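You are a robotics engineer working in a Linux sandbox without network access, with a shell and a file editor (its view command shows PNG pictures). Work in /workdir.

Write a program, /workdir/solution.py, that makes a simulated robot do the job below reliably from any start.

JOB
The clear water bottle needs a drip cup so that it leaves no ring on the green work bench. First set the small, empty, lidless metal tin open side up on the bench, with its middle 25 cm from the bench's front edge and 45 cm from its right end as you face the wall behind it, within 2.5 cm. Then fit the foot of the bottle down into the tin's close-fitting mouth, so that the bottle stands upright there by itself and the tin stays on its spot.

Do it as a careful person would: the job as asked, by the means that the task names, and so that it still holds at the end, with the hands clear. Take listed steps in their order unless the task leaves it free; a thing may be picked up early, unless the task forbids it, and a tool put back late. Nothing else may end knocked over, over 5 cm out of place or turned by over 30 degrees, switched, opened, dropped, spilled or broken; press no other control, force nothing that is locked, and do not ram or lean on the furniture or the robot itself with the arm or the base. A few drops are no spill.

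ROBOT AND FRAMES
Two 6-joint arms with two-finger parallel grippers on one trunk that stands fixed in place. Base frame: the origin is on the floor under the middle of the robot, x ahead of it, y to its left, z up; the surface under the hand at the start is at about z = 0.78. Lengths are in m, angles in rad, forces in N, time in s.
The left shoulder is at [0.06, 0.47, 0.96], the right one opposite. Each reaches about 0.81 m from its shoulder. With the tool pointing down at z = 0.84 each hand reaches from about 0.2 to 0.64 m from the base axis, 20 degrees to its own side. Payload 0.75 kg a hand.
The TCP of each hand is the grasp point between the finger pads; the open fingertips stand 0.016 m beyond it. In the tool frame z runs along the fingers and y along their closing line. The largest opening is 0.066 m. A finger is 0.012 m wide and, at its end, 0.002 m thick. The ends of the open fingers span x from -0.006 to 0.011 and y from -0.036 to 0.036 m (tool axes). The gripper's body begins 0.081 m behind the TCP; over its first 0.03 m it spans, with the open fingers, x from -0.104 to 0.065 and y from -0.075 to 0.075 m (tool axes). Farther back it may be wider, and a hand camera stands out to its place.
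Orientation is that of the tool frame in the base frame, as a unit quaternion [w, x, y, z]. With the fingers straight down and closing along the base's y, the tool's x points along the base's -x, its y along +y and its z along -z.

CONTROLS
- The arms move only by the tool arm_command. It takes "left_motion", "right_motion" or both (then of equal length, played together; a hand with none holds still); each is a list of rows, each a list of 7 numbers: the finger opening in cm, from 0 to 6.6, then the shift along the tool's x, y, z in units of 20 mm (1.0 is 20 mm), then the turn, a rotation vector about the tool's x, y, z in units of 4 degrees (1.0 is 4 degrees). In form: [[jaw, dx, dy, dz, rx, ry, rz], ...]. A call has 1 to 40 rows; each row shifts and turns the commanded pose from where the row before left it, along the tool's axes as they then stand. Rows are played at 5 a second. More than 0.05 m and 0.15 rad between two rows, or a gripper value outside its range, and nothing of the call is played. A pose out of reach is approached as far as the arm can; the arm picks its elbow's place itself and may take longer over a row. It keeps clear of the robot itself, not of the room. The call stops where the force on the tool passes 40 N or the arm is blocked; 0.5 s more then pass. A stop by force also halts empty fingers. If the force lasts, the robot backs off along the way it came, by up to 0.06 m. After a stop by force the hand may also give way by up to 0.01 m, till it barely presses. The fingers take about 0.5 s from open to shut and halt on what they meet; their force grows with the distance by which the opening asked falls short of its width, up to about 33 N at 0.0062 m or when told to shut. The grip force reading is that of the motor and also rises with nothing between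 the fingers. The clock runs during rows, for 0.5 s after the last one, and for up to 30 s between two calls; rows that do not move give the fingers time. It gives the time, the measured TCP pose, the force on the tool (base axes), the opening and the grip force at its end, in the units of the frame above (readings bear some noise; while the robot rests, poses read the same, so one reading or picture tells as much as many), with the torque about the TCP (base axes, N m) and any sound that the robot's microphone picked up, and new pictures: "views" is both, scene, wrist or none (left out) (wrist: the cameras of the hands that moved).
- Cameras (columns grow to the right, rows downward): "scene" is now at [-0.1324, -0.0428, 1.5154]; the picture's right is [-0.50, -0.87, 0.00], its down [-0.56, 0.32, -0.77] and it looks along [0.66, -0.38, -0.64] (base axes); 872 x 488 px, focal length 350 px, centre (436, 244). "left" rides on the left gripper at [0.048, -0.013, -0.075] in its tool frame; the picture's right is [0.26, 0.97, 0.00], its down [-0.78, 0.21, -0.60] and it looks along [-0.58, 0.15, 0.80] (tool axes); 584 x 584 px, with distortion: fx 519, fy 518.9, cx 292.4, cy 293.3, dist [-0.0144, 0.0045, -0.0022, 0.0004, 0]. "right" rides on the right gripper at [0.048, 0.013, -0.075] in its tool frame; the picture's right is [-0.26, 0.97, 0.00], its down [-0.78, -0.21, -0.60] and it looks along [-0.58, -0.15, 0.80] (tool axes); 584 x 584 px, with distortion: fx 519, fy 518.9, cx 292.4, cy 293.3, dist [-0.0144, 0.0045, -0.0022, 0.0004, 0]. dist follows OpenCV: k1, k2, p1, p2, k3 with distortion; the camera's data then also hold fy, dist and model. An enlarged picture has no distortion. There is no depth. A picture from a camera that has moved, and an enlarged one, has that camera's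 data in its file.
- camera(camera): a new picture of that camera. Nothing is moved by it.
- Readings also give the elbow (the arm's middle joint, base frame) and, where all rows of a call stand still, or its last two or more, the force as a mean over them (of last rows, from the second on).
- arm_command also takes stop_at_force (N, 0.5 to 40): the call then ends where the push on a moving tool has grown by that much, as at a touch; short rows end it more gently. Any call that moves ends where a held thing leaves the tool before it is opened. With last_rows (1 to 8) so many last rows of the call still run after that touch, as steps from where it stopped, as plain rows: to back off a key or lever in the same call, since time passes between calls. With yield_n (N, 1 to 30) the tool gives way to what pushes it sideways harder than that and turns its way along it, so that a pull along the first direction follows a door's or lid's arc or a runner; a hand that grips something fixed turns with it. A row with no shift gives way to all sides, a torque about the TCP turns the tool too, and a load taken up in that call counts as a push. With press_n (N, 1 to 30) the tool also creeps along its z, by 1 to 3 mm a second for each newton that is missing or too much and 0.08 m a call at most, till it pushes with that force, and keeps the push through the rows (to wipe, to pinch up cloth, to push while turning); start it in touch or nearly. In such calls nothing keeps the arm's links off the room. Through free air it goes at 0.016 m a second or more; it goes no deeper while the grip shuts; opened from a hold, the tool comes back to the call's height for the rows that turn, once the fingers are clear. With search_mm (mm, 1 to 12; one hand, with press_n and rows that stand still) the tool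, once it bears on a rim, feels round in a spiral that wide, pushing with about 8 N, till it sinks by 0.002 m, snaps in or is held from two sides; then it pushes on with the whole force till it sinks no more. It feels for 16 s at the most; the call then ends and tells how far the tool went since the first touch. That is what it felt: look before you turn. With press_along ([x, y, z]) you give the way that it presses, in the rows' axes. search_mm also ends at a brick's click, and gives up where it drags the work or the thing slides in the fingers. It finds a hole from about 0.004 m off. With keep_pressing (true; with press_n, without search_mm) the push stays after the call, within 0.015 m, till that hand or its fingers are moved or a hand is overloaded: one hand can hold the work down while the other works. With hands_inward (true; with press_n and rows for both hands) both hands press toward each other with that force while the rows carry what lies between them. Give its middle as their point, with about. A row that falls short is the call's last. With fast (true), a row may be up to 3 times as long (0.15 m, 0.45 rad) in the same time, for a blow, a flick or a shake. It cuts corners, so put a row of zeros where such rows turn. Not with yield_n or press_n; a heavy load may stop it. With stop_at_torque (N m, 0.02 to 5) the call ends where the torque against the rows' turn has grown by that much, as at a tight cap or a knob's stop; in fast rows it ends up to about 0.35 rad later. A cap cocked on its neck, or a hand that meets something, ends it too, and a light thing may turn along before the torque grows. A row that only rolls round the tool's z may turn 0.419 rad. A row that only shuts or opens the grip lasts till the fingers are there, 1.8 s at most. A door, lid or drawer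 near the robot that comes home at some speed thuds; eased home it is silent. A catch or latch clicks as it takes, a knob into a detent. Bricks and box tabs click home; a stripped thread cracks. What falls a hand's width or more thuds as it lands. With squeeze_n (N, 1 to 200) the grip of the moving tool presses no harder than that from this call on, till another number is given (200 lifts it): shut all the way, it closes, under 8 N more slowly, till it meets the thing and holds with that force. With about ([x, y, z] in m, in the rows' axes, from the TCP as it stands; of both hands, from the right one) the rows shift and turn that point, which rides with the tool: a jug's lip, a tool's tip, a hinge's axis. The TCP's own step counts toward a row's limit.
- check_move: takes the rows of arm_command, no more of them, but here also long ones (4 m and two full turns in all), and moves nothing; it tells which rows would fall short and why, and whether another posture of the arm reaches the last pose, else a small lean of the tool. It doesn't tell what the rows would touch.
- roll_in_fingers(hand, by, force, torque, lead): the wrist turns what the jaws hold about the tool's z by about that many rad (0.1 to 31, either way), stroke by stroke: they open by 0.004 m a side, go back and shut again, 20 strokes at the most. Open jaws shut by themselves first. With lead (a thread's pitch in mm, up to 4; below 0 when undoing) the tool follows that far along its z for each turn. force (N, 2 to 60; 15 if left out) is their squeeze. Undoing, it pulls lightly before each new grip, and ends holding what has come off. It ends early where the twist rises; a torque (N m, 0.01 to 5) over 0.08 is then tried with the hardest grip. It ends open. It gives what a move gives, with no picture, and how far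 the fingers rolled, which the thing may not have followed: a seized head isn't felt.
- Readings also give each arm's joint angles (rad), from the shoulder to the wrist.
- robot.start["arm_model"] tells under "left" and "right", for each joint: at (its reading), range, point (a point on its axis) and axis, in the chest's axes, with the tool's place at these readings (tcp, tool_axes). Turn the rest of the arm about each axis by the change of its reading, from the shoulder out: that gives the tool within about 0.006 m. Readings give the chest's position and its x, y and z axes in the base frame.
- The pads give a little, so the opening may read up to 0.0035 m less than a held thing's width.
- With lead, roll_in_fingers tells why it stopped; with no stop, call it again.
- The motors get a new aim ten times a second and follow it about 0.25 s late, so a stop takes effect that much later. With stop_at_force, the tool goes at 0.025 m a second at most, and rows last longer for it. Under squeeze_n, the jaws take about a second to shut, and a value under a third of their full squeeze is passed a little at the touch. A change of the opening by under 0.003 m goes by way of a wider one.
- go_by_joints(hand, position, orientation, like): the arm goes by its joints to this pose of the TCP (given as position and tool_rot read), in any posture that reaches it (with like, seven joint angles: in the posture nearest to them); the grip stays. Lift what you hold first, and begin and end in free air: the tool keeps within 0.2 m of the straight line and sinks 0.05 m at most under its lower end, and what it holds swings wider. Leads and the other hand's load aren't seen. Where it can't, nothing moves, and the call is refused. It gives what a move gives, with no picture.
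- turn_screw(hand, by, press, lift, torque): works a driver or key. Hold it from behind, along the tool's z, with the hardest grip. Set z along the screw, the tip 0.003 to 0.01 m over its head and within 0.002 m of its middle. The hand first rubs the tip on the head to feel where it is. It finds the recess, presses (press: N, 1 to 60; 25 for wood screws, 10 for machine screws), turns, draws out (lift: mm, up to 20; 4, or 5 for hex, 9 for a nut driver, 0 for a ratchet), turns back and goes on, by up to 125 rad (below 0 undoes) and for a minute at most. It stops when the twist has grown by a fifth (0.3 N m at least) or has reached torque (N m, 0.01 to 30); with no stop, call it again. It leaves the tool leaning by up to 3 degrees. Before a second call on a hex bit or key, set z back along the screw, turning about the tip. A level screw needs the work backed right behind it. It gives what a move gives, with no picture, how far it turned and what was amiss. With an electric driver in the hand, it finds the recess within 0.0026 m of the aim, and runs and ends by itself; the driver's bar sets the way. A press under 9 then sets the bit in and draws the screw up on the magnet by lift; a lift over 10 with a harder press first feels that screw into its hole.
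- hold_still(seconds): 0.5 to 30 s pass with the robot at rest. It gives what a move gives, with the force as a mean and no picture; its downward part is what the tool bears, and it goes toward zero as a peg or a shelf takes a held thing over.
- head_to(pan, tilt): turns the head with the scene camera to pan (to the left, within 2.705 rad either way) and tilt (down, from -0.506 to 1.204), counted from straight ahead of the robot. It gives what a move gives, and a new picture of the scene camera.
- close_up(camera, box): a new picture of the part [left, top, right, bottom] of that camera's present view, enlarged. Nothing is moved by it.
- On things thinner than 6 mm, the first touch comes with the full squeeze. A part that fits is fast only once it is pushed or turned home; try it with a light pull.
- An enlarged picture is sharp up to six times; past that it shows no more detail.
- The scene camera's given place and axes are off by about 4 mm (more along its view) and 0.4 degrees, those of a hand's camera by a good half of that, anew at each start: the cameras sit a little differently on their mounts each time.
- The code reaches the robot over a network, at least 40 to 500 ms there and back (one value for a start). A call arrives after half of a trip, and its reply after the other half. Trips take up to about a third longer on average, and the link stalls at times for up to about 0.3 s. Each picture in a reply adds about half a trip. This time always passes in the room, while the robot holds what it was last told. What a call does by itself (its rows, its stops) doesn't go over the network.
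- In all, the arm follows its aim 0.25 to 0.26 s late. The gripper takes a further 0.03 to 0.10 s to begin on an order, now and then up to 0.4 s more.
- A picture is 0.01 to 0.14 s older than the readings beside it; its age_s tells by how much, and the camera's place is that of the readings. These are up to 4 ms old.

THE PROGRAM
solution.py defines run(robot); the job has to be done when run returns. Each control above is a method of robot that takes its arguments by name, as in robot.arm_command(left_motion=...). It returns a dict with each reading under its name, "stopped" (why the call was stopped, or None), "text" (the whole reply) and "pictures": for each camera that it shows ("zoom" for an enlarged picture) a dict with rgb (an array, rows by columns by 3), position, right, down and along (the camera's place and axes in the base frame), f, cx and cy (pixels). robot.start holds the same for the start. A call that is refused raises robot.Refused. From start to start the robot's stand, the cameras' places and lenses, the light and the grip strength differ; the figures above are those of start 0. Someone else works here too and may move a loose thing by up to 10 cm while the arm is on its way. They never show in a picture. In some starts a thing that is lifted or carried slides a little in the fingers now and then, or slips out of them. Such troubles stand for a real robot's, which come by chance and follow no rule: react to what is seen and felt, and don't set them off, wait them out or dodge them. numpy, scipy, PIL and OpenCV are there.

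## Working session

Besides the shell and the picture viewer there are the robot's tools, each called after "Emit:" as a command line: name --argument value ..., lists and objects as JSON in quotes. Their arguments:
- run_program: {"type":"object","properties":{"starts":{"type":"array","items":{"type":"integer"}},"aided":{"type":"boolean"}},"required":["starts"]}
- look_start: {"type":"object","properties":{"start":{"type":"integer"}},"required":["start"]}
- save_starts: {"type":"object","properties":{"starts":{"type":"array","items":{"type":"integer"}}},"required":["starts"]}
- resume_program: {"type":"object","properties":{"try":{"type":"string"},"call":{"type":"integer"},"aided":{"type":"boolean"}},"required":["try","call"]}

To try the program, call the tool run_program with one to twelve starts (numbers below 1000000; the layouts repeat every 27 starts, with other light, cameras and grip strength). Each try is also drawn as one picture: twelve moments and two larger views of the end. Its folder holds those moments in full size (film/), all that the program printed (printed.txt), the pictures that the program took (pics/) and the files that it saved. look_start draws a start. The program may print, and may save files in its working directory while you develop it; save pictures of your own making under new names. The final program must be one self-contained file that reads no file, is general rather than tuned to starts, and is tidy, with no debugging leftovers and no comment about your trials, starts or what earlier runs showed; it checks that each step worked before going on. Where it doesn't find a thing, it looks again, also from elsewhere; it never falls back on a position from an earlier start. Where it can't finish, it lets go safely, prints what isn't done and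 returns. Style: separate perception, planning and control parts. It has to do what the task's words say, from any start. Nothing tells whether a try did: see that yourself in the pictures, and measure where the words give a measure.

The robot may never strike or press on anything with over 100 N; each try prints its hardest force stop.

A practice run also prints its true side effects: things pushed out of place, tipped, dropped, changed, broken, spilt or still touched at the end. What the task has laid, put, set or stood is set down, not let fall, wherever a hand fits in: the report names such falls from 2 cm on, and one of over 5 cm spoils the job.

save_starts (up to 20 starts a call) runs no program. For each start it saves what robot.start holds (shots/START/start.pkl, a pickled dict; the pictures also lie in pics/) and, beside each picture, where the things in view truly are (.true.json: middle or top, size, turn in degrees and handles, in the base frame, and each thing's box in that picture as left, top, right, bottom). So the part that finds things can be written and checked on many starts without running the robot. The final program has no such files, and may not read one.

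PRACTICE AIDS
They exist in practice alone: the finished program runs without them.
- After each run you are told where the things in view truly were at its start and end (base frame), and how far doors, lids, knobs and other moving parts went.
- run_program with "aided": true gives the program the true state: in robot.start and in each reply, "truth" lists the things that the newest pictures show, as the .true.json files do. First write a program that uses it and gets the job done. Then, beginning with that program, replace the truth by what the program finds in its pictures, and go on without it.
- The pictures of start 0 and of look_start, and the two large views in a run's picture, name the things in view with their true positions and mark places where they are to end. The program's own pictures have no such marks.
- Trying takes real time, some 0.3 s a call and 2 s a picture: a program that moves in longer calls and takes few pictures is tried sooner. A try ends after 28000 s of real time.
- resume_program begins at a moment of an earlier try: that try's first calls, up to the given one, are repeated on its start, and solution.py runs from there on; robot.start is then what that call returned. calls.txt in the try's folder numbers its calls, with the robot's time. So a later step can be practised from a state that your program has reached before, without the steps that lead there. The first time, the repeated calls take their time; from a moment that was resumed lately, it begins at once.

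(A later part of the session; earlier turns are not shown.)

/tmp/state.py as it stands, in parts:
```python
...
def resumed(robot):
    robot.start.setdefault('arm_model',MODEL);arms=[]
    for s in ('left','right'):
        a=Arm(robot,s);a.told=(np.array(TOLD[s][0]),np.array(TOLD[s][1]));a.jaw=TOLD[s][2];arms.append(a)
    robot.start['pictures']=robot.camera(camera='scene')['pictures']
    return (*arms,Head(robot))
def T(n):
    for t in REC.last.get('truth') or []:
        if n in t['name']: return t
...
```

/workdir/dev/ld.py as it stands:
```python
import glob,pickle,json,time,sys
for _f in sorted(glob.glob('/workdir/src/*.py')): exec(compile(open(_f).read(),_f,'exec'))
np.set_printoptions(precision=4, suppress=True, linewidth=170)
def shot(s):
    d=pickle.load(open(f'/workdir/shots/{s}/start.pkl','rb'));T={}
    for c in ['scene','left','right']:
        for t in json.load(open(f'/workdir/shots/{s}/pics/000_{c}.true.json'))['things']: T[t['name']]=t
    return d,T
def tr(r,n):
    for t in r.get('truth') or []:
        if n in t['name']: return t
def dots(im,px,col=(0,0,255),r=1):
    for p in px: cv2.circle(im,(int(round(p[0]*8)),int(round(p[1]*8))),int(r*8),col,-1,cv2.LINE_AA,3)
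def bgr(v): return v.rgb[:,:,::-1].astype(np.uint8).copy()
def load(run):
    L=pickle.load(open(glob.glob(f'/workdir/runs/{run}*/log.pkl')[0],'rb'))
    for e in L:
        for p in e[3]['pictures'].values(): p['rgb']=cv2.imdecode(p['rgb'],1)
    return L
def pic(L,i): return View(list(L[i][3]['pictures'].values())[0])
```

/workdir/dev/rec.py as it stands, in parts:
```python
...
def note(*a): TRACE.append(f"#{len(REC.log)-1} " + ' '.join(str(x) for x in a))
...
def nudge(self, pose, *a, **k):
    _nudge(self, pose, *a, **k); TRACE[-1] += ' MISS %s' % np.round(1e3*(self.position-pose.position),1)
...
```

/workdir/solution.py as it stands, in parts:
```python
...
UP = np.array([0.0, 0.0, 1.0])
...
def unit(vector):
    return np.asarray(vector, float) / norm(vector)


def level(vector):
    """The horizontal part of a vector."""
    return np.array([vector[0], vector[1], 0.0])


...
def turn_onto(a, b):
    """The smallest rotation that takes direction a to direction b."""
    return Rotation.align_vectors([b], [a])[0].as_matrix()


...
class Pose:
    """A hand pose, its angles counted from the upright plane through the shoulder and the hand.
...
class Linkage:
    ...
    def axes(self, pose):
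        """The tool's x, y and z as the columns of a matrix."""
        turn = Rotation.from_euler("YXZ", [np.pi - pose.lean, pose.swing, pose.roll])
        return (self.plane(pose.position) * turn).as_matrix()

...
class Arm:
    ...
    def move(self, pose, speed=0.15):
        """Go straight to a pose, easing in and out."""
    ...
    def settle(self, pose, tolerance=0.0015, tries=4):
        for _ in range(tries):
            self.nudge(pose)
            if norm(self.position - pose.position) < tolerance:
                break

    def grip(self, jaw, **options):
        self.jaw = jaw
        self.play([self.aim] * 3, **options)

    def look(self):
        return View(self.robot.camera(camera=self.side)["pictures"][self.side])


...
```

View /workdir/start0/pics/000_scene.png

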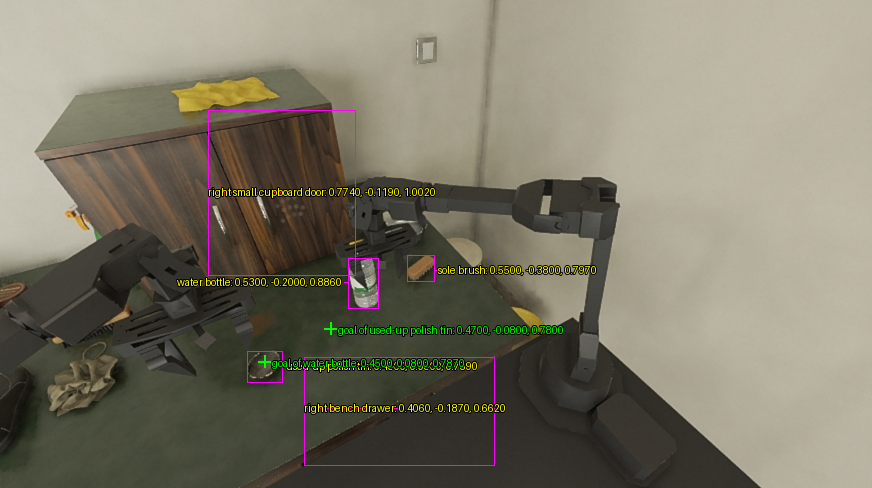

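```bash
cd /workdir && ls my runs/006_start0 runs/011_start0 && dev/tr 011 | tail -30 && cat shots/0/pics/000_scene.true.json | head -80
```

```text
my:
a.png
b.png
m0.png
m1.png
m2.png

runs/006_start0:
calls.txt
film
film.png
log.pkl
pics
printed.txt
solution.py
trace.txt

runs/011_start0:
calls.txt
film
film.png
log.pkl
pics
printed.txt
solution.py
trace.txt
#2 begin TRUE foot-tin [-1. -1. 1.5] axis [-0.019 0.01 ] tin [0.469, -0.077, 0.789] 0 [0.799, 1.014]
#6 [5.9 -5.7 -2. ] pred [7.1 -3.7 -0.2] true [0.9 3.1 -1.4] tilt [1.1 -1.7] tin [0. 0.] 0 yaw -102.0 -99.0 -3.6
#7 [5.9 -5.7 -7. ] pred [9.3 -3.8 -0.9] true [3. 4.1 -2.5] tilt [0. -1.7] tin [1. 0.] 2 yaw -102.0 -99.0 6.1
#11 [2.7 -5.9 -2. ] pred [1.8 -6.8 -1.6] true [-2. 1.1 -2.5] tilt [0.6 -1.1] tin [0. 0.] 0 yaw -102.0 -99.0 -5.7
#12 [2.7 -5.9 -7. ] pred [7.7 -3.7 -2.3] true [-1. 3.1 -3.4] tilt [0.6 -1.7] tin [0. 0.] 0 yaw -102.0 -98.0 7.0
#16 [2.9 -6.5 -2. ] pred [2.1 -5.7 -1.9] true [-0. 2.1 -3.5] tilt [0.6 -1.7] tin [-2. 0.] 0 yaw -103.0 -99.0 -1.1
#17 [2.9 -6.5 -7. ] pred [6.2 -5.1 -1.9] true [-0. 2.1 -3.4] tilt [0.6 -1.7] tin [-1. 0.] 0 yaw -103.0 -99.0 6.3
#21 [1.3 -10.9 -2. ] pred [2.2 -8.8 -1.3] true [1. 2.1 -2.4] tilt [0. -2.2] tin [-3. -2.] 0 yaw -102.0 -99.0 -5.9
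#22 [1.3 -10.9 -7. ] pred [4.4 -8.9 -1.9] true [-0. 0.1 -3.5] tilt [0.6 -1.7] tin [-3. -2.] 0 yaw -102.0 -98.0 5.5
#26 [2.5 -13.8 -2. ] pred [4.3 -15.8 -1.3] true [2. -1. -2.5] tilt [0.6 -1.1] tin [-3. -8.] 0 yaw -98.0 -92.0 -5.5
#27 [2.5 -13.8 -7. ] pred [4.9 -12.5 -2. ] true [2. 1. -3.5] tilt [0. -1.1] tin [-3. -8.] 0 yaw -98.0 -92.0 3.8
#31 [0.8 -16.1 -2. ] pred [2.2 -16.6 -0.8] true [1. -1.9 -1.5] tilt [0.6 -1.1] tin [-4. -8.] 0 yaw -98.0 -92.0 -5.4
#32 [0.8 -16.1 -7. ] pred [2.4 -14.1 -2.2] true [-0. 1.1 -3.5] tilt [0.6 -1.7] tin [-4. -8.] 0 yaw -98.0 -91.0 4.1
#36 [-1.4 -16.5 -2. ] pred [-2.4 -16.6 -2.3] true [-1. -0.9 -2.5] tilt [0.6 -1.1] tin [-5. -10.] 0 yaw -97.0 -85.0 3.6
#37 [-1.4 -16.5 -7. ] pred [-1.2 -14. -3.5] true [-1. 1.1 -3.5] tilt [0.6 -1.1] tin [-5. -10.] 0 yaw -97.0 -85.0 5.7
#41 [-3.2 -17.6 -2. ] pred [-4.6 -19.8 -2.3] true [-1. -1. -2.5] tilt [0.6 -0.6] tin [-7. -13.] 0 yaw -98.0 -85.0 -4.5
#42 [-3.2 -17.6 -7. ] pred [-1.8 -15.7 -3.5] true [-2.1 1.1 -3.5] tilt [1.1 -1.1] tin [-7. -13.] 0 yaw -99.0 -85.0 6.9
#46 [-7.6 -18.4 -2. ] pred [-7.7 -18.4 -2. ] true [-1. 2.1 -1.5] tilt [0. -1.7] tin [-8. -15.] 0 yaw -96.0 -80.0 2.5
#47 [-7.6 -18.4 -7. ] pred [-6.2 -17.6 -3.3] true [-1. 0. -3.5] tilt [0. -0.6] tin [-8. -15.] 0 yaw -96.0 -79.0 5.5
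#51 [-7.4 -19.6 -2. ] pred [-5.4 -17.7 1.4] true [2. 2. 1.5] tilt [0. -1.1] tin [-10. -16.] 0 yaw -96.0 -80.0 -4.5
#52 [-7.4 -19.6 -7. ] pred [-5.3 -18. -2.7] true [2. 1.1 -2.5] tilt [0. -1.1] tin [-10. -16.] 1 yaw -96.0 -80.0 3.1
{"time_s": 0.0, "things": [{"name": "used-up polish tin", "centre": [0.45, 0.08, 0.789], "size": [0.071, 0.071, 0.018], "yaw": -90.0, "tilt": 0, "foot_top_z": [0.78, 0.798], "box": [247, 351, 282, 382]}, {"name": "green work bench", "top": [0.49, 0.32, 0.78], "size": [1.66, 0.51], "yaw": -90.0}, {"name": "water bottle", "centre": [0.53, -0.2, 0.886], "size": [0.064, 0.064, 0.213], "yaw": -90.0, "tilt": 0, "foot_top_z": [0.78, 0.993], "box": [348, 258, 378, 308]}, {"name": "lid", "centre": [0.53, -0.2, 0.99], "size": [0.032, 0.032, 0.013], "yaw": -90.0, "tilt": 0, "foot_top_z": [0.983, 0.996]}, {"name": "sole brush", "centre": [0.55, -0.38, 0.797], "size": [0.095, 0.036, 0.034], "yaw": -70.0, "tilt": 0, "foot_top_z": [0.78, 0.814], "box": [407, 255, 434, 281]}, {"name": "right bench drawer", "centre": [0.406, -0.187, 0.662], "handles": [[0.219, -0.187, 0.677]], "moves": "slides", "axis": [-1.0, 0.0, 0.0], "now": 0.0, "shut_open": [0.0, 0.33], "box": [304, 357, 494, 465]}, {"name": "right small cupboard door", "centre": [0.774, -0.119, 1.002], "handles": [[0.734, -0.03, 0.98]], "moves": "turns", "axis": [0.0, 0.0, 1.0], "pivot": [0.774, -0.25, 0.0], "now": 0.0, "shut_open": [0.0, 112.0], "box": [208, 110, 355, 275]}]}
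```

```bash
cd /workdir && dev/tr 009 | cut -c1-220 | tail -60; tail -32 runs/009_start0/solution.py | head -0; grep -n "def run" -A32 runs/009_start0/solution.py | head -50; ls runs/006_start0/pics runs/009_start0/pics runs/008_start0/pics runs/007_start0/pics
```

```text
#2 begin TRUE foot-tin [-1. -1. 1.5] axis [-0.019 0.01 ] tin [0.469, -0.077, 0.789] 0 [0.799, 1.014]
#2 out [0.7285 0.6851 0. ]
#3 (0, 8, 0) pred [0.9 1.2 7.7] true along/across/z [1.4 0. 7.5] tilt [0. 0.] tin [0.469, -0.077, 0.789] 0 0.806 F [-12.4, -11.9, -7.2] MISS [0.6 1.1 -0.3]
#4 (-5, 10, 4) pred [-4.3 -3.8 10.5] true along/across/z [-3.7 -0.8 9.7] tilt [3.5 -0.3] tin [0.469, -0.077, 0.789] 0 0.805 F [-13.2, -11.4, -7.1] MISS [-0. -0.8 0.5]
#5 (-5, 10, 8) pred [-3.5 -3. 10.5] true along/across/z [-1.8 -0. 9.4] tilt [7.4 -0.2] tin [0.469, -0.077, 0.789] 0 0.802 F [-14.5, -13.4, -8.9] MISS [-0.4 0.8 0.5]
#6 (-5, 4, 8) pred [-4. -2.7 4.2] true along/across/z [-2.4 -0.8 3.4] tilt [7.4 -0.2] tin [0.469, -0.077, 0.789] 0 0.796 F [1.3, 0.8, 2.4] MISS [-0.8 -0.1 0.3]
#7 (-5, 1, 8) pred [-4.2 -4.4 -0.7] true along/across/z [-3.3 -1.5 -1.5] tilt [7.9 0.2] tin [0.469, -0.077, 0.789] 0 0.79 F [-4.0, -1.2, -0.9] MISS [-0.3 -0.1 -1.8]
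#8 (-4, -1, 8) pred [-3.3 -3.8 -1.2] true along/across/z [-3.1 -1.5 -2.5] tilt [7.8 0.2] tin [0.47, -0.077, 0.789] 0 0.79 F [-13.5, -11.0, -4.1] MISS [-0.2 -0. -0.3]
#9 (-4, -3, 8) pred [-2. -2.8 -1.5] true along/across/z [-1. -0.7 -2.7] tilt [7. 0.2] tin [0.471, -0.077, 0.789] 0 0.79 F [-4.9, -3.5, 0.6] MISS [0.5 0.1 1.5]
#10 (-4, -5, 8) pred [-0.5 -1.3 -1.9] true along/across/z [-0.3 -0. -2.7] tilt [7. 0.2] tin [0.472, -0.077, 0.79] 1 0.79 F [2.4, 2.6, 5.3] MISS [1.5 0.8 3.3]
#11 (-4, -7, 8) pred [2.6 1.3 -4. ] true along/across/z [-2.4 -0.8 -4.5] tilt [7.8 0.2] tin [0.472, -0.076, 0.789] 0 0.788 F [9.5, 9.8, 7.5] MISS [2.6 1.4 3.5]
#12 (-4, -8, 6) pred [-3.1 -4.8 -3. ] true along/across/z [-2.3 -0.8 -4.1] tilt [4.7 0.1] tin [0.471, -0.076, 0.789] 0 0.791 F [14.3, 14.0, 0.8] MISS [-1.5 -1.6 5.1]
#13 (-4, -9, 4) pred [-1.1 -2.1 -3.7] true along/across/z [-2.3 -0.8 -3.3] tilt [3.1 0.1] tin [0.471, -0.076, 0.789] 0 0.792 F [10.4, 10.9, 3.0] MISS [0.4 0.1 5.4]
#14 (-4, -11, 2) pred [2.2 0.1 -3.9] true along/across/z [-2.2 0.7 -3.5] tilt [1.2 -0.4] tin [0.471, -0.076, 0.789] 1 0.794 F [11.2, 9.1, 5.6] MISS [1.6 0.3 7.2]
666:def run(robot):
667-    L,R,H=resumed(robot);H.zoom(np.array([.47,-.08,.9]),.15);show('begin')
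668-    R.leads=np.array([[-3,-39,-16,-13,-3],[3,2,3,0,3]])*1e-3
669-    f,ax,tin=rel()
670-    hold=Hold(R.axes.T@(-CAP_MIDDLE*ax),R.axes.T@ax);mouth=R.position-CAP_MIDDLE*ax-f
671-    out=R.linkage.outward(mouth);note('out',out)
672-    def go(a,h,t):
673-        t=np.radians(t);R.nudge(pose_for_bottle(R.linkage,hold,mouth+1e-3*(a*out+h*UP),R.pose,np.cos(t)*UP+np.sin(t)*out))
674-        f,ax,tin=rel();TRACE[-1]=TRACE[-1][TRACE[-1].index(' F '):]
675-        note((a,h,round(np.degrees(t))),'pred',np.round(1e3*(R.position+R.axes@hold.foot-mouth),1),'true along/across/z',np.round(1e3*np.array([f@out,np.cross(out,f)[2],f[2]]),1),'tilt',np.degrees([ax@out,np.cross(out,ax)[2]]).round(1),'tin',T('used-up')['centre'],T('used-up')['tilt'],T('water bottle')['foot_top_z'][0],TRACE.pop())
676-        return (R.position+R.axes@hold.foot-mouth)[2]*1e3-h
677-    for s in [(0,8,0),(-5,10,4),(-5,10,8),(-5,4,8),(-5,1,8),(-4,-1,8),(-4,-3,8),(-4,-5,8),(-4,-7,8),(-4,-8,6),(-4,-9,4),(-4,-11,2),(-4,-13,0),(0,-13,0),(4,-13,0),(0,-13,0),(-4,-13,0),(-4,-16,0),(-4,-18,0)]:
678-        if go(*s)>6: break
679-
680-
681-# ---- development recorder
682-import pickle, traceback
683-np.set_printoptions(precision=4, suppress=True, linewidth=200)
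684-class Rec:
685-    def __init__(s, robot):
686-        s.r = robot; s.start = robot.start; s.Refused = robot.Refused; s.log = [('start', '', {}, robot.start)]; s.last = robot.start
687-    def __getattr__(s, name):
688-        f = getattr(s.r, name)
689-        def call(**kw):
690-            r = f(**kw)
691-            s.log.append((name, '/'.join(x.name for x in traceback.extract_stack()[-6:-1]), kw, r)); s.last = r
692-            return r
693-        return call
694-    def dump(s):
695-        out = []
696-        for n, w, kw, r in s.log:
697-            r = dict(r)
698-            r['pictures'] = {k: {**p, 'rgb': cv2.imencode('.png', p['rgb'])[1]} for k, p in (r.get('pictures') or {}).items()}
--
716:def run(robot):
717-    global REC
718-    REC = Rec(robot)
719-    try: _run(REC)
720-    finally:
721-        REC.dump(); open('trace.txt', 'w').write('\n'.join(TRACE) + '\n')
runs/006_start0/pics:
000_left.json
000_left.png
000_right.json
000_right.png
000_scene.json
000_scene.png
004_scene.json
004_scene.png
005_zoom.json
005_zoom.png
006_zoom.json
006_zoom.png
010_left.json
010_left.png
011_left.json
011_left.png
015_left.json
015_left.png
019_left.json
019_left.png
020_zoom.json
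020_zoom.png
022_left.json
022_left.png
026_left.json
026_left.png
027_zoom.json
027_zoom.png
033_left.json
033_left.png
034_zoom.json
034_zoom.png
036_left.json
036_left.png
041_zoom.json
041_zoom.png
042_left.json
042_left.png
045_right.json
045_right.png
046_right.json
046_right.png
049_right.json
049_right.png
055_right.json
055_right.png
056_zoom.json
056_zoom.png
059_right.json
059_right.png
062_right.json
062_right.png
063_zoom.json
063_zoom.png
067_zoom.json
067_zoom.png
068_left.json
068_left.png
071_zoom.json
071_zoom.png
072_left.json
072_left.png
075_zoom.json
075_zoom.png
076_left.json
076_left.png
078_zoom.json
078_zoom.png
079_left.json
079_left.png
081_zoom.json
081_zoom.png
082_left.json
082_left.png
085_zoom.json
085_zoom.png
086_left.json
086_left.png
088_zoom.json
088_zoom.png
089_left.json
089_left.png
091_zoom.json
091_zoom.png
092_left.json
092_left.png
095_right.json
095_right.png
099_zoom.json
099_zoom.png
100_left.json
100_left.png
101_zoom.json
101_zoom.png

runs/007_start0/pics:
093_left.json
093_left.png
094_scene.json
094_scene.png
095_left.json
095_left.png
105_left.json
105_left.png
110_left.json
110_left.png
114_left.json
114_left.png

runs/008_start0/pics:
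094_left.json
094_left.png
095_scene.json
095_scene.png
096_zoom.json
096_zoom.png

runs/009_start0/pics:
094_left.json
094_left.png
095_scene.json
095_scene.png
096_zoom.json
096_zoom.png
```

```bash
cd /workdir && dev/tr 008 | cut -c1-240 | tail -60; grep -n "def run" -A22 runs/008_start0/solution.py | head -24
```

```text
#2 begin TRUE foot-tin [-1. -1. 1.5] axis [-0.019 0.01 ] tin [0.469, -0.077, 0.789] 0 [0.799, 1.014]
#2 out [0.7285 0.6851 0. ]
#3 (0, 8, 0) pred [1.3 1.1 8.1] true along/across/z [2.9 -1.4 8.5] tilt [-0.4 0.4] tin [0.469, -0.077, 0.789] 0 0.806 F [-12.9, -11.2, -7.3] MISS [0.9 1.2 0.1]
#4 (-6, 10, 5) pred [-4.8 -4.3 10.7] true along/across/z [-4.5 -1.6 9.9] tilt [4.7 0.1] tin [0.469, -0.077, 0.789] 0 0.805 F [-13.0, -12.1, -7.3] MISS [-0. -0.6 0.7]
#5 (-6, 10, 10) pred [-3.6 -3.2 9.9] true along/across/z [-1.9 -0. 9. ] tilt [9.4 -0.5] tin [0.469, -0.077, 0.789] 0 0.8 F [-15.8, -13.3, -7.1] MISS [0.6 0.1 0. ]
#6 (-6, 4, 10) pred [-6. -4.6 3.8] true along/across/z [-3.3 -1.5 2.9] tilt [9.4 0.3] tin [0.469, -0.077, 0.789] 0 0.793 F [1.1, 1.6, 2.3] MISS [-1.3 -0.1 -0.3]
#7 (-6, 1, 10) pred [-4.8 -3.8 0.9] true along/across/z [-1. -0.7 -1.2] tilt [8.9 -0.1] tin [0.469, -0.077, 0.789] 0 0.79 F [0.1, 2.0, 1.8] MISS [0.2 0.1 -0.2]
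#8 (-3, 1, 10) pred [-3.9 -2.5 1.1] true along/across/z [-1.2 -0.7 0.1] tilt [9.8 -0.1] tin [0.469, -0.077, 0.789] 0 0.79 F [-14.8, -12.6, -7.1] MISS [-0.3 -0.2 -0.1]
#9 (0, 1, 10) pred [0.4 -1.4 0.8] true along/across/z [0.2 -0.7 -0.1] tilt [9.4 0.3] tin [0.473, -0.077, 0.789] 0 0.79 F [-13.8, -11.7, -4.9] MISS [0.4 -1.2 -0.2]
#10 (3, 1, 10) pred [3.4 2.5 0.8] true along/across/z [-1.2 0.7 -0.1] tilt [9.4 0.3] tin [0.477, -0.073, 0.789] 0 0.79 F [-14.2, -14.6, -8.5] MISS [0.2 1.1 -0.2]
#11 (6, 1, 10) pred [3.7 4.3 1. ] true along/across/z [-2. 1.4 0.1] tilt [9.8 -0.1] tin [0.478, -0.071, 0.789] 0 0.791 F [-14.7, -14.0, -8.3] MISS [-0.5 0.4 -0.1]
#12 (6, 0, 10) pred [4.7 4.1 -1. ] true along/across/z [-2.6 -0.8 -2.1] tilt [9.4 0.3] tin [0.479, -0.07, 0.789] 0 0.789 F [4.0, 5.8, 2.6] MISS [0.1 0.1 -1. ]
#13 (6, -1, 8) pred [5.5 1.7 -1.9] true along/across/z [-3.3 -0.1 -2.5] tilt [7.9 0.2] tin [0.479, -0.072, 0.789] 0 0.789 F [16.0, 14.9, -3.1] MISS [1.1 -0.7 -1.1]
#14 (6, -2, 6) pred [5. 4.3 -2.7] true along/across/z [-3.2 1.3 -2.9] tilt [5.9 -0.2] tin [0.478, -0.071, 0.789] 0 0.791 F [15.8, 14.3, -3.4] MISS [0.1 0. -0.7]
#15 (6, -4, 4) pred [5.2 3.1 -3.2] true along/across/z [-1.6 -0. -3.3] tilt [3.1 0.1] tin [0.478, -0.07, 0.789] 0 0.792 F [16.4, 14.2, -3.7] MISS [0.4 0.5 0.8]
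#16 (6, -6, 2) pred [4.9 6.1 -3.5] true along/across/z [-0.7 -0.7 -3.5] tilt [0.8 0. ] tin [0.476, -0.069, 0.789] 0 0.794 F [15.3, 12.8, -4.5] MISS [-0.7 0.7 2.6]
#17 (6, -9, 0) pred [6.2 6.5 -2.8] true along/across/z [-0.7 0.7 -2.5] tilt [-1.2 -0.4] tin [0.476, -0.07, 0.789] 0 0.794 F [12.5, 13.9, -1.8] MISS [0.3 -0.3 6.2]
#18 (6, -12, 0) pred [7.2 6.3 -3.3] true along/across/z [0. 0. -3.5] tilt [-1.2 -0.4] tin [0.476, -0.07, 0.789] 1 0.794 F [-7.4, -5.4, 2.5] MISS [1. -0.8 8.7]
#19 (6, -15, 0) pred [10.3 9.2 -4.1] true along/across/z [-0.7 0.7 -3.5] tilt [-0.4 -0.4] tin [0.476, -0.07, 0.789] 0 0.793 F [1.8, 2.0, 13.5] MISS [1.8 1.3 10.8]
#20 (6, -13, 0) pred [10.1 7.9 -4.3] true along/across/z [0.8 0.8 -3.5] tilt [-1.2 -0.4] tin [0.476, -0.07, 0.789] 0 0.793 F [-1.5, -2.7, 11.4] MISS [1.9 0.8 8.7]
#21 (3, -13, 0) pred [9. 6.8 -4. ] true along/across/z [0.8 0.8 -3.5] tilt [-1.2 -0.4] tin [0.475, -0.07, 0.789] 1 0.793 F [9.3, 6.5, 15.7] MISS [3.1 2.5 9. ]
#22 (0, -13, 0) pred [0.4 -0.1 -3.4] true along/across/z [0.2 0. -2.3] tilt [-3.5 -0.5] tin [0.474, -0.07, 0.79] 2 0.793 F [9.5, 8.2, 10.4] MISS [-2.2 -1.9 9.6]
#23 (-3, -13, 0) pred [1.7 0.7 -3.5] true along/across/z [0.2 0. -2.3] tilt [-3.5 -0.5] tin [0.474, -0.07, 0.79] 2 0.792 F [4.8, 2.2, 21.7] MISS [0.8 -0.6 9.5]
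#24 (0, -13, 0) pred [6.4 4.8 -4.8] true along/across/z [1.5 0.1 -4.4] tilt [-1.9 -0.4] tin [0.474, -0.07, 0.789] 0 0.792 F [-7.9, -10.0, 14.7] MISS [3.5 2.5 8.2]
#25 (3, -13, 0) pred [6.8 5.1 -5.1] true along/across/z [1.5 0.1 -4.4] tilt [-1.9 -0.4] tin [0.474, -0.07, 0.789] 0 0.792 F [-2.4, -4.3, 23.1] MISS [1.7 0.2 7.9]
#26 (6, -13, 0) pred [7.5 6. -5.1] true along/across/z [0.8 0.8 -4.5] tilt [-1.5 -0.8] tin [0.474, -0.069, 0.789] 0 0.792 F [-12.4, -12.3, 23.0] MISS [-0.2 -0.3 7.9]
#27 (6, -17, 0) pred [8.1 6.5 -5.1] true along/across/z [1.5 1.5 -4.4] tilt [-1.5 -0.8] tin [0.474, -0.069, 0.789] 0 0.792 F [-9.6, -11.4, 29.6] MISS [0.2 0.7 11.9]
#28 109.8 r N [0.4774 -0.0768 0.9898] dq [0 2 6 -23 3] lead [5 111 35 27 4] open 0.0274 33.6 F [-2.8, -3.6, -0.6] stopped in row 3 (right hand): the force on the tool passed its limit at 40 N (the readings are from after the stop); the comm
666:def run(robot):
667-    L,R,H=resumed(robot);H.zoom(np.array([.47,-.08,.9]),.15);show('begin')
668-    R.leads=np.array([[-3,-39,-16,-13,-3],[3,2,3,0,3]])*1e-3
669-    f,ax,tin=rel()
670-    hold=Hold(R.axes.T@(-CAP_MIDDLE*ax),R.axes.T@ax);mouth=R.position-CAP_MIDDLE*ax-f
671-    out=R.linkage.outward(mouth);note('out',out)
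672-    def go(a,h,t):
673-        t=np.radians(t);R.nudge(pose_for_bottle(R.linkage,hold,mouth+1e-3*(a*out+h*UP),R.pose,np.cos(t)*UP+np.sin(t)*out))
674-        f,ax,tin=rel();TRACE[-1]=TRACE[-1][TRACE[-1].index(' F '):]
675-        note((a,h,round(np.degrees(t))),'pred',np.round(1e3*(R.position+R.axes@hold.foot-mouth),1),'true along/across/z',np.round(1e3*np.array([f@out,np.cross(out,f)[2],f[2]]),1),'tilt',np.degrees([ax@out,np.cross(out,ax)[2]]).round(1),'tin',T('used-up')['centre'],T('used-up')['tilt'],T('water bottle')['foot_top_z'][0],TRACE.pop())
676-    for s in [(0,8,0),(-6,10,5),(-6,10,10),(-6,4,10),(-6,1,10),(-3,1,10),(0,1,10),(3,1,10),(6,1,10),(6,0,10),(6,-1,8),(6,-2,6),(6,-4,4),(6,-6,2),(6,-9,0),(6,-12,0),(6,-15,0),(6,-13,0),(3,-13,0),(0,-13,0),(-3,-13,0),(0,-13,0),(3,-13,0),(6,-13,0),(6,-17,0),(6,-19,0)]: go(*s)
677-
678-
679-# ---- development recorder
680-import pickle, traceback
681-np.set_printoptions(precision=4, suppress=True, linewidth=200)
682-class Rec:
683-    def __init__(s, robot):
684-        s.r = robot; s.start = robot.start; s.Refused = robot.Refused; s.log = [('start', '', {}, robot.start)]; s.last = robot.start
685-    def __getattr__(s, name):
686-        f = getattr(s.r, name)
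687-        def call(**kw):
688-            r = f(**kw)
--
```

View /workdir/runs/006_start0/pics/011_left.png

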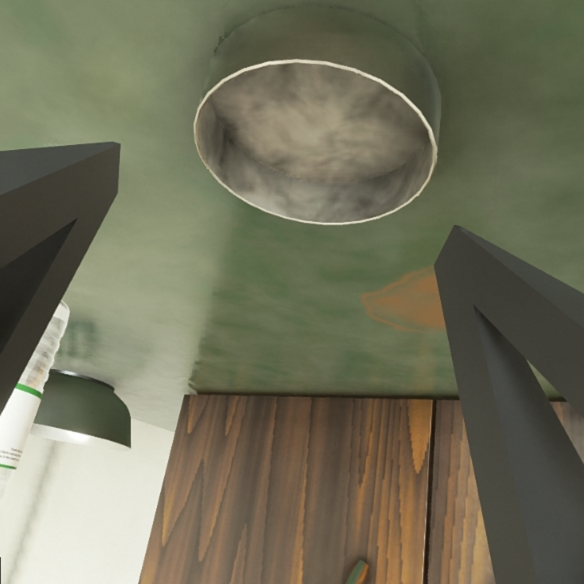

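View /workdir/runs/006_start0/pics/100_left.png

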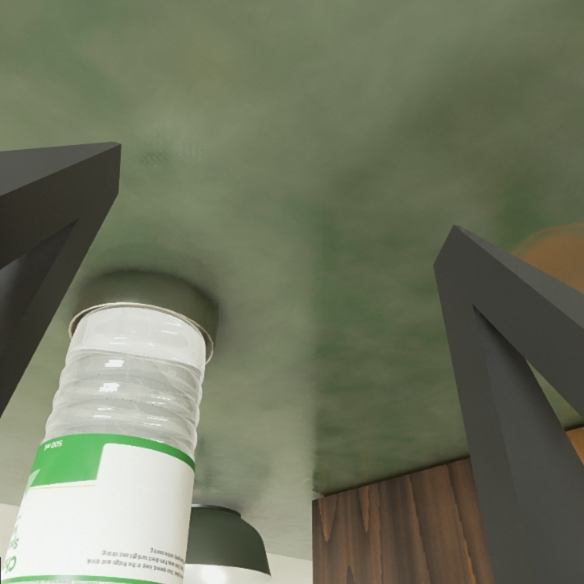

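View /workdir/runs/006_start0/pics/022_left.png

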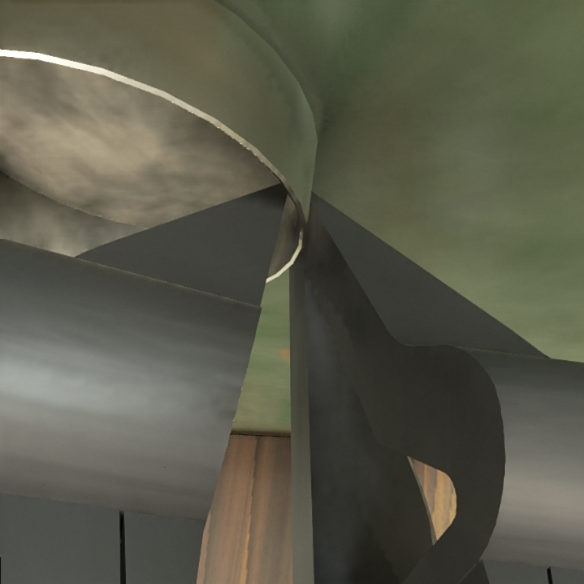

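```bash
cd /workdir && dev/tr 006 | cut -c1-230 | sed -n '1,200p' | grep -v "^ " | awk 'NR<40 || NR>75'; cat runs/006_start0/calls.txt | sed -n '8,24p'
```

```text
#1 3.6 l run/move [0.3301 0.4739 1.2121] dq [1068 -781 462 -170 1056] lead [-14 -4 -19 -1 -3] open 0.0661 0.0 F [0.3, -2.5, -4.3] 
#2 6.8 r run/move [0.3312 -0.4725 1.214 ] dq [-728 -665 73 92 -719] lead [9 -2 -18 8 2] open 0.0661 0.0 F [1.0, 1.2, -7.3] 
#4 survey ('used-up', [0.45, 0.08, 0.789], 0) ('water bottle', [0.53, -0.2, 0.886], 0) ('lid', [0.53, -0.2, 0.99], 0)
#5 [0.461 -0.0774 0.798 ] [0.4372 0.078 0.798 ] Bottle(foot=([0.5122, -0.1981, 0.7822]), axis=([0.0027, 0.0053, 1. ]), seen=(0.9684))
#5 lean 0.53
#6 12.8 l run/move [0.3908 0.1289 0.9139] dq [-815 691 327 -1067 -3] lead [-4 14 -4 -14 0] open 0.0661 0.2 F [-7.5, 9.5, 1.9] 
#7 14.1 l run/move [0.4159 0.1022 0.854 ] dq [-1 211 -94 -117 -1] lead [-3 12 -2 -15 1] open 0.0661 0.0 F [-8.4, 9.3, 3.5] 
#8 hand ('used-up', [0.45, 0.08, 0.789], 0) ('water bottle', [0.53, -0.2, 0.886], 0) ('lid', [0.53, -0.2, 0.99], 0)
#9 Rim(centre=([0.4499, 0.0784, 0.7974]), axis=([-0.0136, -0.0216, 0.9997]), seen=(1.0)) [0.4491 0.0772 0.7974]
#9 Pose(position=([0.4706, 0.1041, 0.8013]), lean=(0.53), roll=(0.0499))
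#10 15.7 l run/move [0.4685 0.103 0.8294] dq [70 144 -153 1 49] lead [4 9 -6 1 2] open 0.0661 0.1 F [-12.7, 8.8, 3.1] 
#11 16.9 l N [0.4732 0.1017 0.8283] dq [4 14 -21 7 3] lead [4 10 -3 -7 2] open 0.0661 0.1 F [-12.2, 9.6, 2.8] MISS [2.6 -2.4 2. ]
#12 18.0 l N [0.472 0.1029 0.8259] dq [0 1 7 -5 -6] lead [4 -14 9 -7 2] open 0.0661 0.0 F [8.0, -5.7, -1.0] MISS [1.4 -1.2 -0.4]
#13 above ('used-up', [0.45, 0.08, 0.789], 0) ('water bottle', [0.53, -0.2, 0.886], 0) ('lid', [0.53, -0.2, 0.99], 0)
#13 [Rim(centre=([0.4485, 0.0799, 0.7975]), axis=([-0.0078, -0.0021, 1. ]), seen=(0.4666))]
#14 20.0 l N [0.4705 0.1056 0.8021] dq [2 42 22 -65 3] lead [2 14 2 -3 5] open 0.03 0.0 F [1.4, -2.4, 5.8] MISS [-0.1 1.5 0.8]
#15 21.1 l N [0.4699 0.1049 0.8009] dq [-2 3 -1 -1 1] lead [-2 16 -9 6 6] open 0.03 0.0 F [-10.6, 10.0, 5.8] MISS [-0.7 0.8 -0.4]
#16 at rim ('used-up', [0.45, 0.079, 0.789], 0) ('water bottle', [0.53, -0.2, 0.886], 0) ('lid', [0.53, -0.2, 0.99], 0)
#18 22.6 l run/grip [0.47 0.1039 0.8015] dq [-1 1 -5 5 6] lead [-1 16 -4 1 0] open 0.0025 33.4 F [-10.0, 10.4, 4.7] 
#19 shut ('used-up', [0.45, 0.08, 0.79], 2) ('water bottle', [0.53, -0.2, 0.886], 0) ('lid', [0.53, -0.2, 0.99], 0)
#20 24.5 l N [0.4682 0.1054 0.8091] dq [0 -18 -7 45 -7] lead [-1 -28 -5 -4 7] open 0.0025 32.6 F [0.2, 1.1, -9.7] MISS [-1.8 1.5 -7.4]
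#21 25.7 l N [0.47 0.104 0.8174] dq [0 -17 6 -12 9] lead [-1 -25 0 -3 4] open 0.0025 32.9 F [13.2, -11.4, -6.7] MISS [0. 0.1 0.9]
#22 lifted ('used-up', [0.449, 0.079, 0.806], 2) ('water bottle', [0.53, -0.2, 0.886], 0) ('lid', [0.53, -0.2, 0.99], 0)
#24 28.9 l run/move [0.5008 -0.0554 0.833 ] dq [-144 438 -902 438 2] lead [-2 9 -13 3 1] open 0.0025 32.8 F [-17.6, 20.9, 1.2] 
#25 30.5 l N [0.4983 -0.0555 0.8091] dq [-3 53 -34 14 -9] lead [-2 2 2 -2 -4] open 0.0025 33.2 F [-19.2, 24.0, 1.9] MISS [0.3 -0.9 -4.1]
#26 31.8 l N [0.4958 -0.0549 0.8065] dq [-2 -1 7 2 -9] lead [1 -38 14 -10 -1] open 0.0025 33.0 F [18.9, -21.4, -5.8] MISS [-2.2 -0.3 -6.7]
#27 33.0 l N [0.4973 -0.0538 0.8105] dq [3 -10 8 -3 3] lead [4 -42 14 -13 3] open 0.0025 32.9 F [20.0, -24.9, -5.4] MISS [-0.7 0.8 -2.7]
#28 carried ('used-up', [0.473, -0.076, 0.8], 2) ('water bottle', [0.53, -0.2, 0.886], 0) ('lid', [0.53, -0.2, 0.99], 0)
#30 34.9 l N [0.4983 -0.0536 0.8018] dq [1 11 10 -27 5] lead [3 6 9 -12 -2] open 0.0025 33.4 F [1.0, -1.5, 4.3] MISS [0.3 1. 0.6]
#31 down ('used-up', [0.474, -0.075, 0.791], 2) ('water bottle', [0.53, -0.2, 0.886], 0) ('lid', [0.53, -0.2, 0.99], 0)
#32 36.9 l run/grip [0.4985 -0.0536 0.8027] dq [0 1 -7 7 -1] lead [3 5 15 -19 -1] open 0.0196 0.0 F [-10.0, 11.0, 0.7] 
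#33 38.5 l run/move [0.4938 -0.0479 0.8277] dq [0 -39 -23 106 -1] lead [3 -36 -10 2 0] open 0.0196 0.0 F [-0.3, 0.9, -8.2] 
#34 40.4 l run/move [0.4172 0.0801 0.8651] dq [44 -503 764 -60 238] lead [8 -26 1 6 14] open 0.0658 0.1 F [11.4, -13.9, -4.6] 
#35 released ('used-up', [0.469, -0.077, 0.789], 0) ('water bottle', [0.53, -0.2, 0.886], 0) ('lid', [0.53, -0.2, 0.99], 0)
#35 [0.2395 0.4463]
#36 Rim(centre=([0.4636, -0.0787, 0.7952]), axis=([-0.0098, -0.0155, 0.9998]), seen=(0.8444))
#36 lean 0.85
#37 43.9 r run/move [0.4648 -0.2269 1.0379] dq [550 418 378 -1156 4] lead [2 15 -8 -7 -1] open 0.0661 0.1 F [-7.9, -6.7, 0.0] 
#38 hand ('used-up', [0.469, -0.077, 0.789], 0) ('water bottle', [0.53, -0.2, 0.886], 0) ('lid', [0.53, -0.2, 0.99], 0)
#68 look ('used-up', [0.469, -0.077, 0.789], 0) ('water bottle', [0.465, -0.077, 0.92], 1) ('lid', [0.463, -0.076, 1.024], 1)
#68 Rim(centre=([0.4611, -0.0782, 0.7924]), axis=([0.02 , -0.0002, 0.9998]), seen=(0.6111))
#68 Rim(centre=([0.4568, -0.0777, 0.798 ]), axis=([-0.0019, 0.0037, 1. ]), seen=(0.6444))
#68 foot-tin [-2.7 -0.7 15. ] axis [-0.0026 0.0082 1. ] seen 0.8650 mid-tin [-3. 0.2 121.5]
#69 71.2 r N [0.4677 -0.0825 1.0085] dq [-3 4 4 -14 -5] lead [-2 3 -1 -10 -3] open 0.0277 33.3 F [0.9, 2.2, 3.3] MISS [0.3 -0.6 -0.1]
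#69 pred [-0.2 -0.4 -7.1]
#71 look ('used-up', [0.469, -0.077, 0.789], 0) ('water bottle', [0.468, -0.077, 0.919], 1) ('lid', [0.465, -0.077, 1.022], 1)
#71 Rim(centre=([0.4612, -0.0782, 0.7925]), axis=([0.0099, 0.0007, 1. ]), seen=(0.6111))
#71 Rim(centre=([0.4567, -0.0775, 0.7981]), axis=([-0.0011, 0.0032, 1. ]), seen=(0.6333))
#71 foot-tin [0.6 -0.8 13.8] axis [-0.0149 0.0052 0.9999] seen 0.8641 mid-tin [-0.9 -0.2 120.3]
#72 72.8 r N [0.468 -0.0815 1.0042] dq [1 7 5 -14 1] lead [3 2 3 -12 -1] open 0.0277 32.6 F [2.1, 0.4, 1.2] MISS [0.6 0.4 0.6]
#72 pred [0.5 0.6 -11.4]
#74 look ('used-up', [0.469, -0.077, 0.789], 0) ('water bottle', [0.467, -0.076, 0.914], 1) ('lid', [0.465, -0.076, 1.017], 1)
#74 Rim(centre=([0.4609, -0.0782, 0.7926]), axis=([0.0172, -0.0007, 0.9999]), seen=(0.6333))
#74 Rim(centre=([0.4565, -0.0774, 0.7981]), axis=([0.0013, 0.0015, 1. ]), seen=(0.5888))
#74 foot-tin [1.3 -0.3 -3.9] axis [-0.026 0.0164 0.9995] seen 0.7530 mid-tin [-1.5 1.5 102.6]
#75 74.5 r N [0.4675 -0.0815 0.9983] dq [1 6 13 -19 2] lead [2 0 4 -11 -3] open 0.0277 33.1 F [1.4, 0.2, 3.2] MISS [0.1 0.4 -0.3]
#75 pred [-0. 0.8 -17.3]
#77 look ('used-up', [0.469, -0.077, 0.789], 0) ('water bottle', [0.467, -0.076, 0.908], 1) ('lid', [0.465, -0.076, 1.012], 1)
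#77 Rim(centre=([0.4602, -0.0781, 0.794 ]), axis=([0.0046, -0.0011, 1. ]), seen=(0.5666))
#77 Rim(centre=([0.4564, -0.0773, 0.7982]), axis=([0.002 , 0.0008, 1. ]), seen=(0.5666))
#77 foot-tin [1.4 -0.1 -12.8] axis [-0.0267 0.0159 0.9995] seen 0.7484 mid-tin [-1.4 1.6 93.6]
#78 76.1 r N [0.4668 -0.0819 0.9963] dq [0 1 4 -2 0] lead [2 0 3 -13 -5] open 0.0277 33.0 F [1.4, 2.3, 3.0] MISS [-0.6 0. -0.3]
#78 pred [-1.1 -0.2 -19.3]
#80 look ('used-up', [0.469, -0.077, 0.789], 0) ('water bottle', [0.466, -0.077, 0.906], 1) ('lid', [0.464, -0.076, 1.01], 1)
#80 Rim(centre=([0.4599, -0.0781, 0.7941]), axis=([0.0135, 0.0012, 0.9999]), seen=(0.5888))
#80 Rim(centre=([0.4566, -0.0774, 0.7982]), axis=([0.0006, 0.0014, 1. ]), seen=(0.5777))
#80 foot-tin [0.3 -1. -15.1] axis [-0.0237 0.0182 0.9996] seen 0.7423 mid-tin [-2.2 0.9 91.3]
#81 78.8 r run/grip [0.4667 -0.0822 0.9953] dq [0 1 1 1 -2] lead [2 -1 2 -14 -3] open 0.0655 0.0 F [-0.9, -2.3, -1.7] 
#82 open ('used-up', [0.467, -0.078, 0.789], 0) ('water bottle', [0.467, -0.077, 0.901], 1) ('lid', [0.467, -0.075, 1.004], 1)
#83 80.6 r run/move [0.4254 -0.1214 1.0407] dq [0 -226 148 73 -6] lead [2 -18 -2 12 3] open 0.0655 0.0 F [11.7, 9.5, -2.1] 
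#84 84.2 r run/move [0.3247 -0.4711 1.2184] dq [-766 -541 -249 1139 28] lead [4 23 -24 8 4] open 0.0655 0.0 F [-4.6, 2.8, -9.3] 
#86 look ('used-up', [0.467, -0.078, 0.789], 0) ('water bottle', [0.467, -0.077, 0.901], 1) ('lid', [0.467, -0.075, 1.004], 1)
#86 Rim(centre=([0.4595, -0.0789, 0.7902]), axis=([0.0451, -0.0028, 0.999 ]), seen=(0.5888))
#86 Rim(centre=([0.454 , -0.0774, 0.7982]), axis=([0.0027, -0.0013, 1. ]), seen=(0.5))
#86 foot-tin [0.3 -0.9 -1.1] axis [-0.0036 0.0187 0.9998] seen 0.9411 mid-tin [-0.1 1.1 105.4]
#87 end ('used-up', [0.467, -0.078, 0.789], 0) ('water bottle', [0.467, -0.077, 0.901], 1) ('lid', [0.467, -0.075, 1.004], 1)
8 14.2 s camera
9 14.4 s camera
10 15.7 s arm_command
11 16.9 s arm_command
12 18.0 s arm_command
13 18.1 s camera
14 20.0 s arm_command
15 21.1 s arm_command
16 21.2 s camera
17 21.3 s close_up
18 22.6 s arm_command
19 22.7 s camera
20 24.5 s arm_command
21 25.7 s arm_command
22 25.8 s camera
23 25.9 s close_up
24 28.9 s arm_command
```

```bash
cd /workdir && cat > dev/x5.py <<'EOF'
def show(tag): note(tag,T('used-up'))
def run(robot):
    L,R,H=resumed(robot);show('begin')
    mouth=np.array([0.4485,0.0795,0.7975]);err=turn_onto(np.array([-0.0136,-0.0216,0.9997]),UP)
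    def at(depth,roll=0.05,off=np.zeros(3)):
        p=Pose(mouth,0.5,roll)
        for _ in range(3):
            A=err@L.linkage.axes(p);p.position=mouth+off-depth*UP-A@[0.006,0,0.016]+0.004*unit(level(A[:,0]))
        return p
    L.jaw=0;L.move(at(-.015),.05);L.settle(at(-.008))
    for d in (.001,.003,.006,.010):
        L.settle(at(d),.001,3);L.grip(5.0);L.grip(6.6);L.grip(6.6);L.look();show('open at %s'%d);L.grip(4.5)
    L.jaw=0
    for off in (np.zeros(3),np.array([-.045,-.045,0])):
        L.settle(at(-.012),.004,3);L.settle(at(-.012,off=off),.002,3);L.settle(at(.002,off=off),.001,3)
        for d in (.005,.008,.011,.014,.017,.020,.023):
            keep=L.leads.copy();L.nudge(at(d,off=off))
            if d>.006: L.leads=keep
        L.look();show('floor')
EOF
python3 dev/state.py 006 13 > /tmp/state.py && cat src/*.py /tmp/state.py dev/x5.py dev/rec.py > solution.py
```

```text
(no output)
```

Emit:
resume_program --try "runs/006_start0" --call 13 --aided true

```text
start 0: the program ran to its end; ended at 116 s after 62 calls; force stops 0; side effects: none; picture: runs/012_start0/film.png
truly, at the start (base frame, m): used-up polish tin middle [0.45, 0.08, 0.789], turned -90.0 degrees; green work bench top [0.49, 0.32, 0.78], turned -90.0 degrees; water bottle middle [0.53, -0.2, 0.886], turned -90.0 degrees; lid middle [0.53, -0.2, 0.99], turned -90.0 degrees; sole brush middle [0.55, -0.38, 0.797], turned -70.0 degrees; right bench drawer middle [0.406, -0.187, 0.662], slid to 0.0 (shut 0.0, open 0.33); right small cupboard door middle [0.774, -0.119, 1.002], turned to 0.0 degrees (shut 0.0, open 112.0)
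truly, at the end (base frame, m): used-up polish tin middle [0.445, 0.082, 0.789], turned -89.0 degrees; water bottle middle [0.53, -0.2, 0.886], turned -90.0 degrees; right bench drawer middle [0.406, -0.187, 0.662], slid to 0.0 (shut 0.0, open 0.33); middle bench drawer middle [0.406, 0.32, 0.662], slid to 0.0 (shut 0.0, open 0.33); lid middle [0.53, -0.2, 0.99], turned -90.0 degrees; left small cupboard door middle [0.774, 0.159, 1.002], turned to 0.0 degrees (shut 0.0, open 112.0); sole brush middle [0.55, -0.38, 0.797], turned -70.0 degrees; olive duster middle [0.606, 0.434, 0.793], its own corners [[0.668, 0.496, 0.781], [0.549, 0.475, 0.782], [0.549, 0.405, 0.782], [0.67, 0.399, 0.782]], 36% lying open
truly, parts that move: right bench drawer slides from 0 (shut) to 330 (open) mm: 0 at the start, 0 to 0 on the way, 0 at the end; right small cupboard door turns from 0 (shut) to 112 (open) degrees: 0 at the start, 0 to 0 on the way, 0 at the end; middle bench drawer slides from 0 (shut) to 330 (open) mm: 0 at the start, 0 to 0 on the way, 0 at the end; left small cupboard door turns from 0 (shut) to 112 (open) degrees: 0 at the start, 0 to 0 on the way, 0 at the end
```

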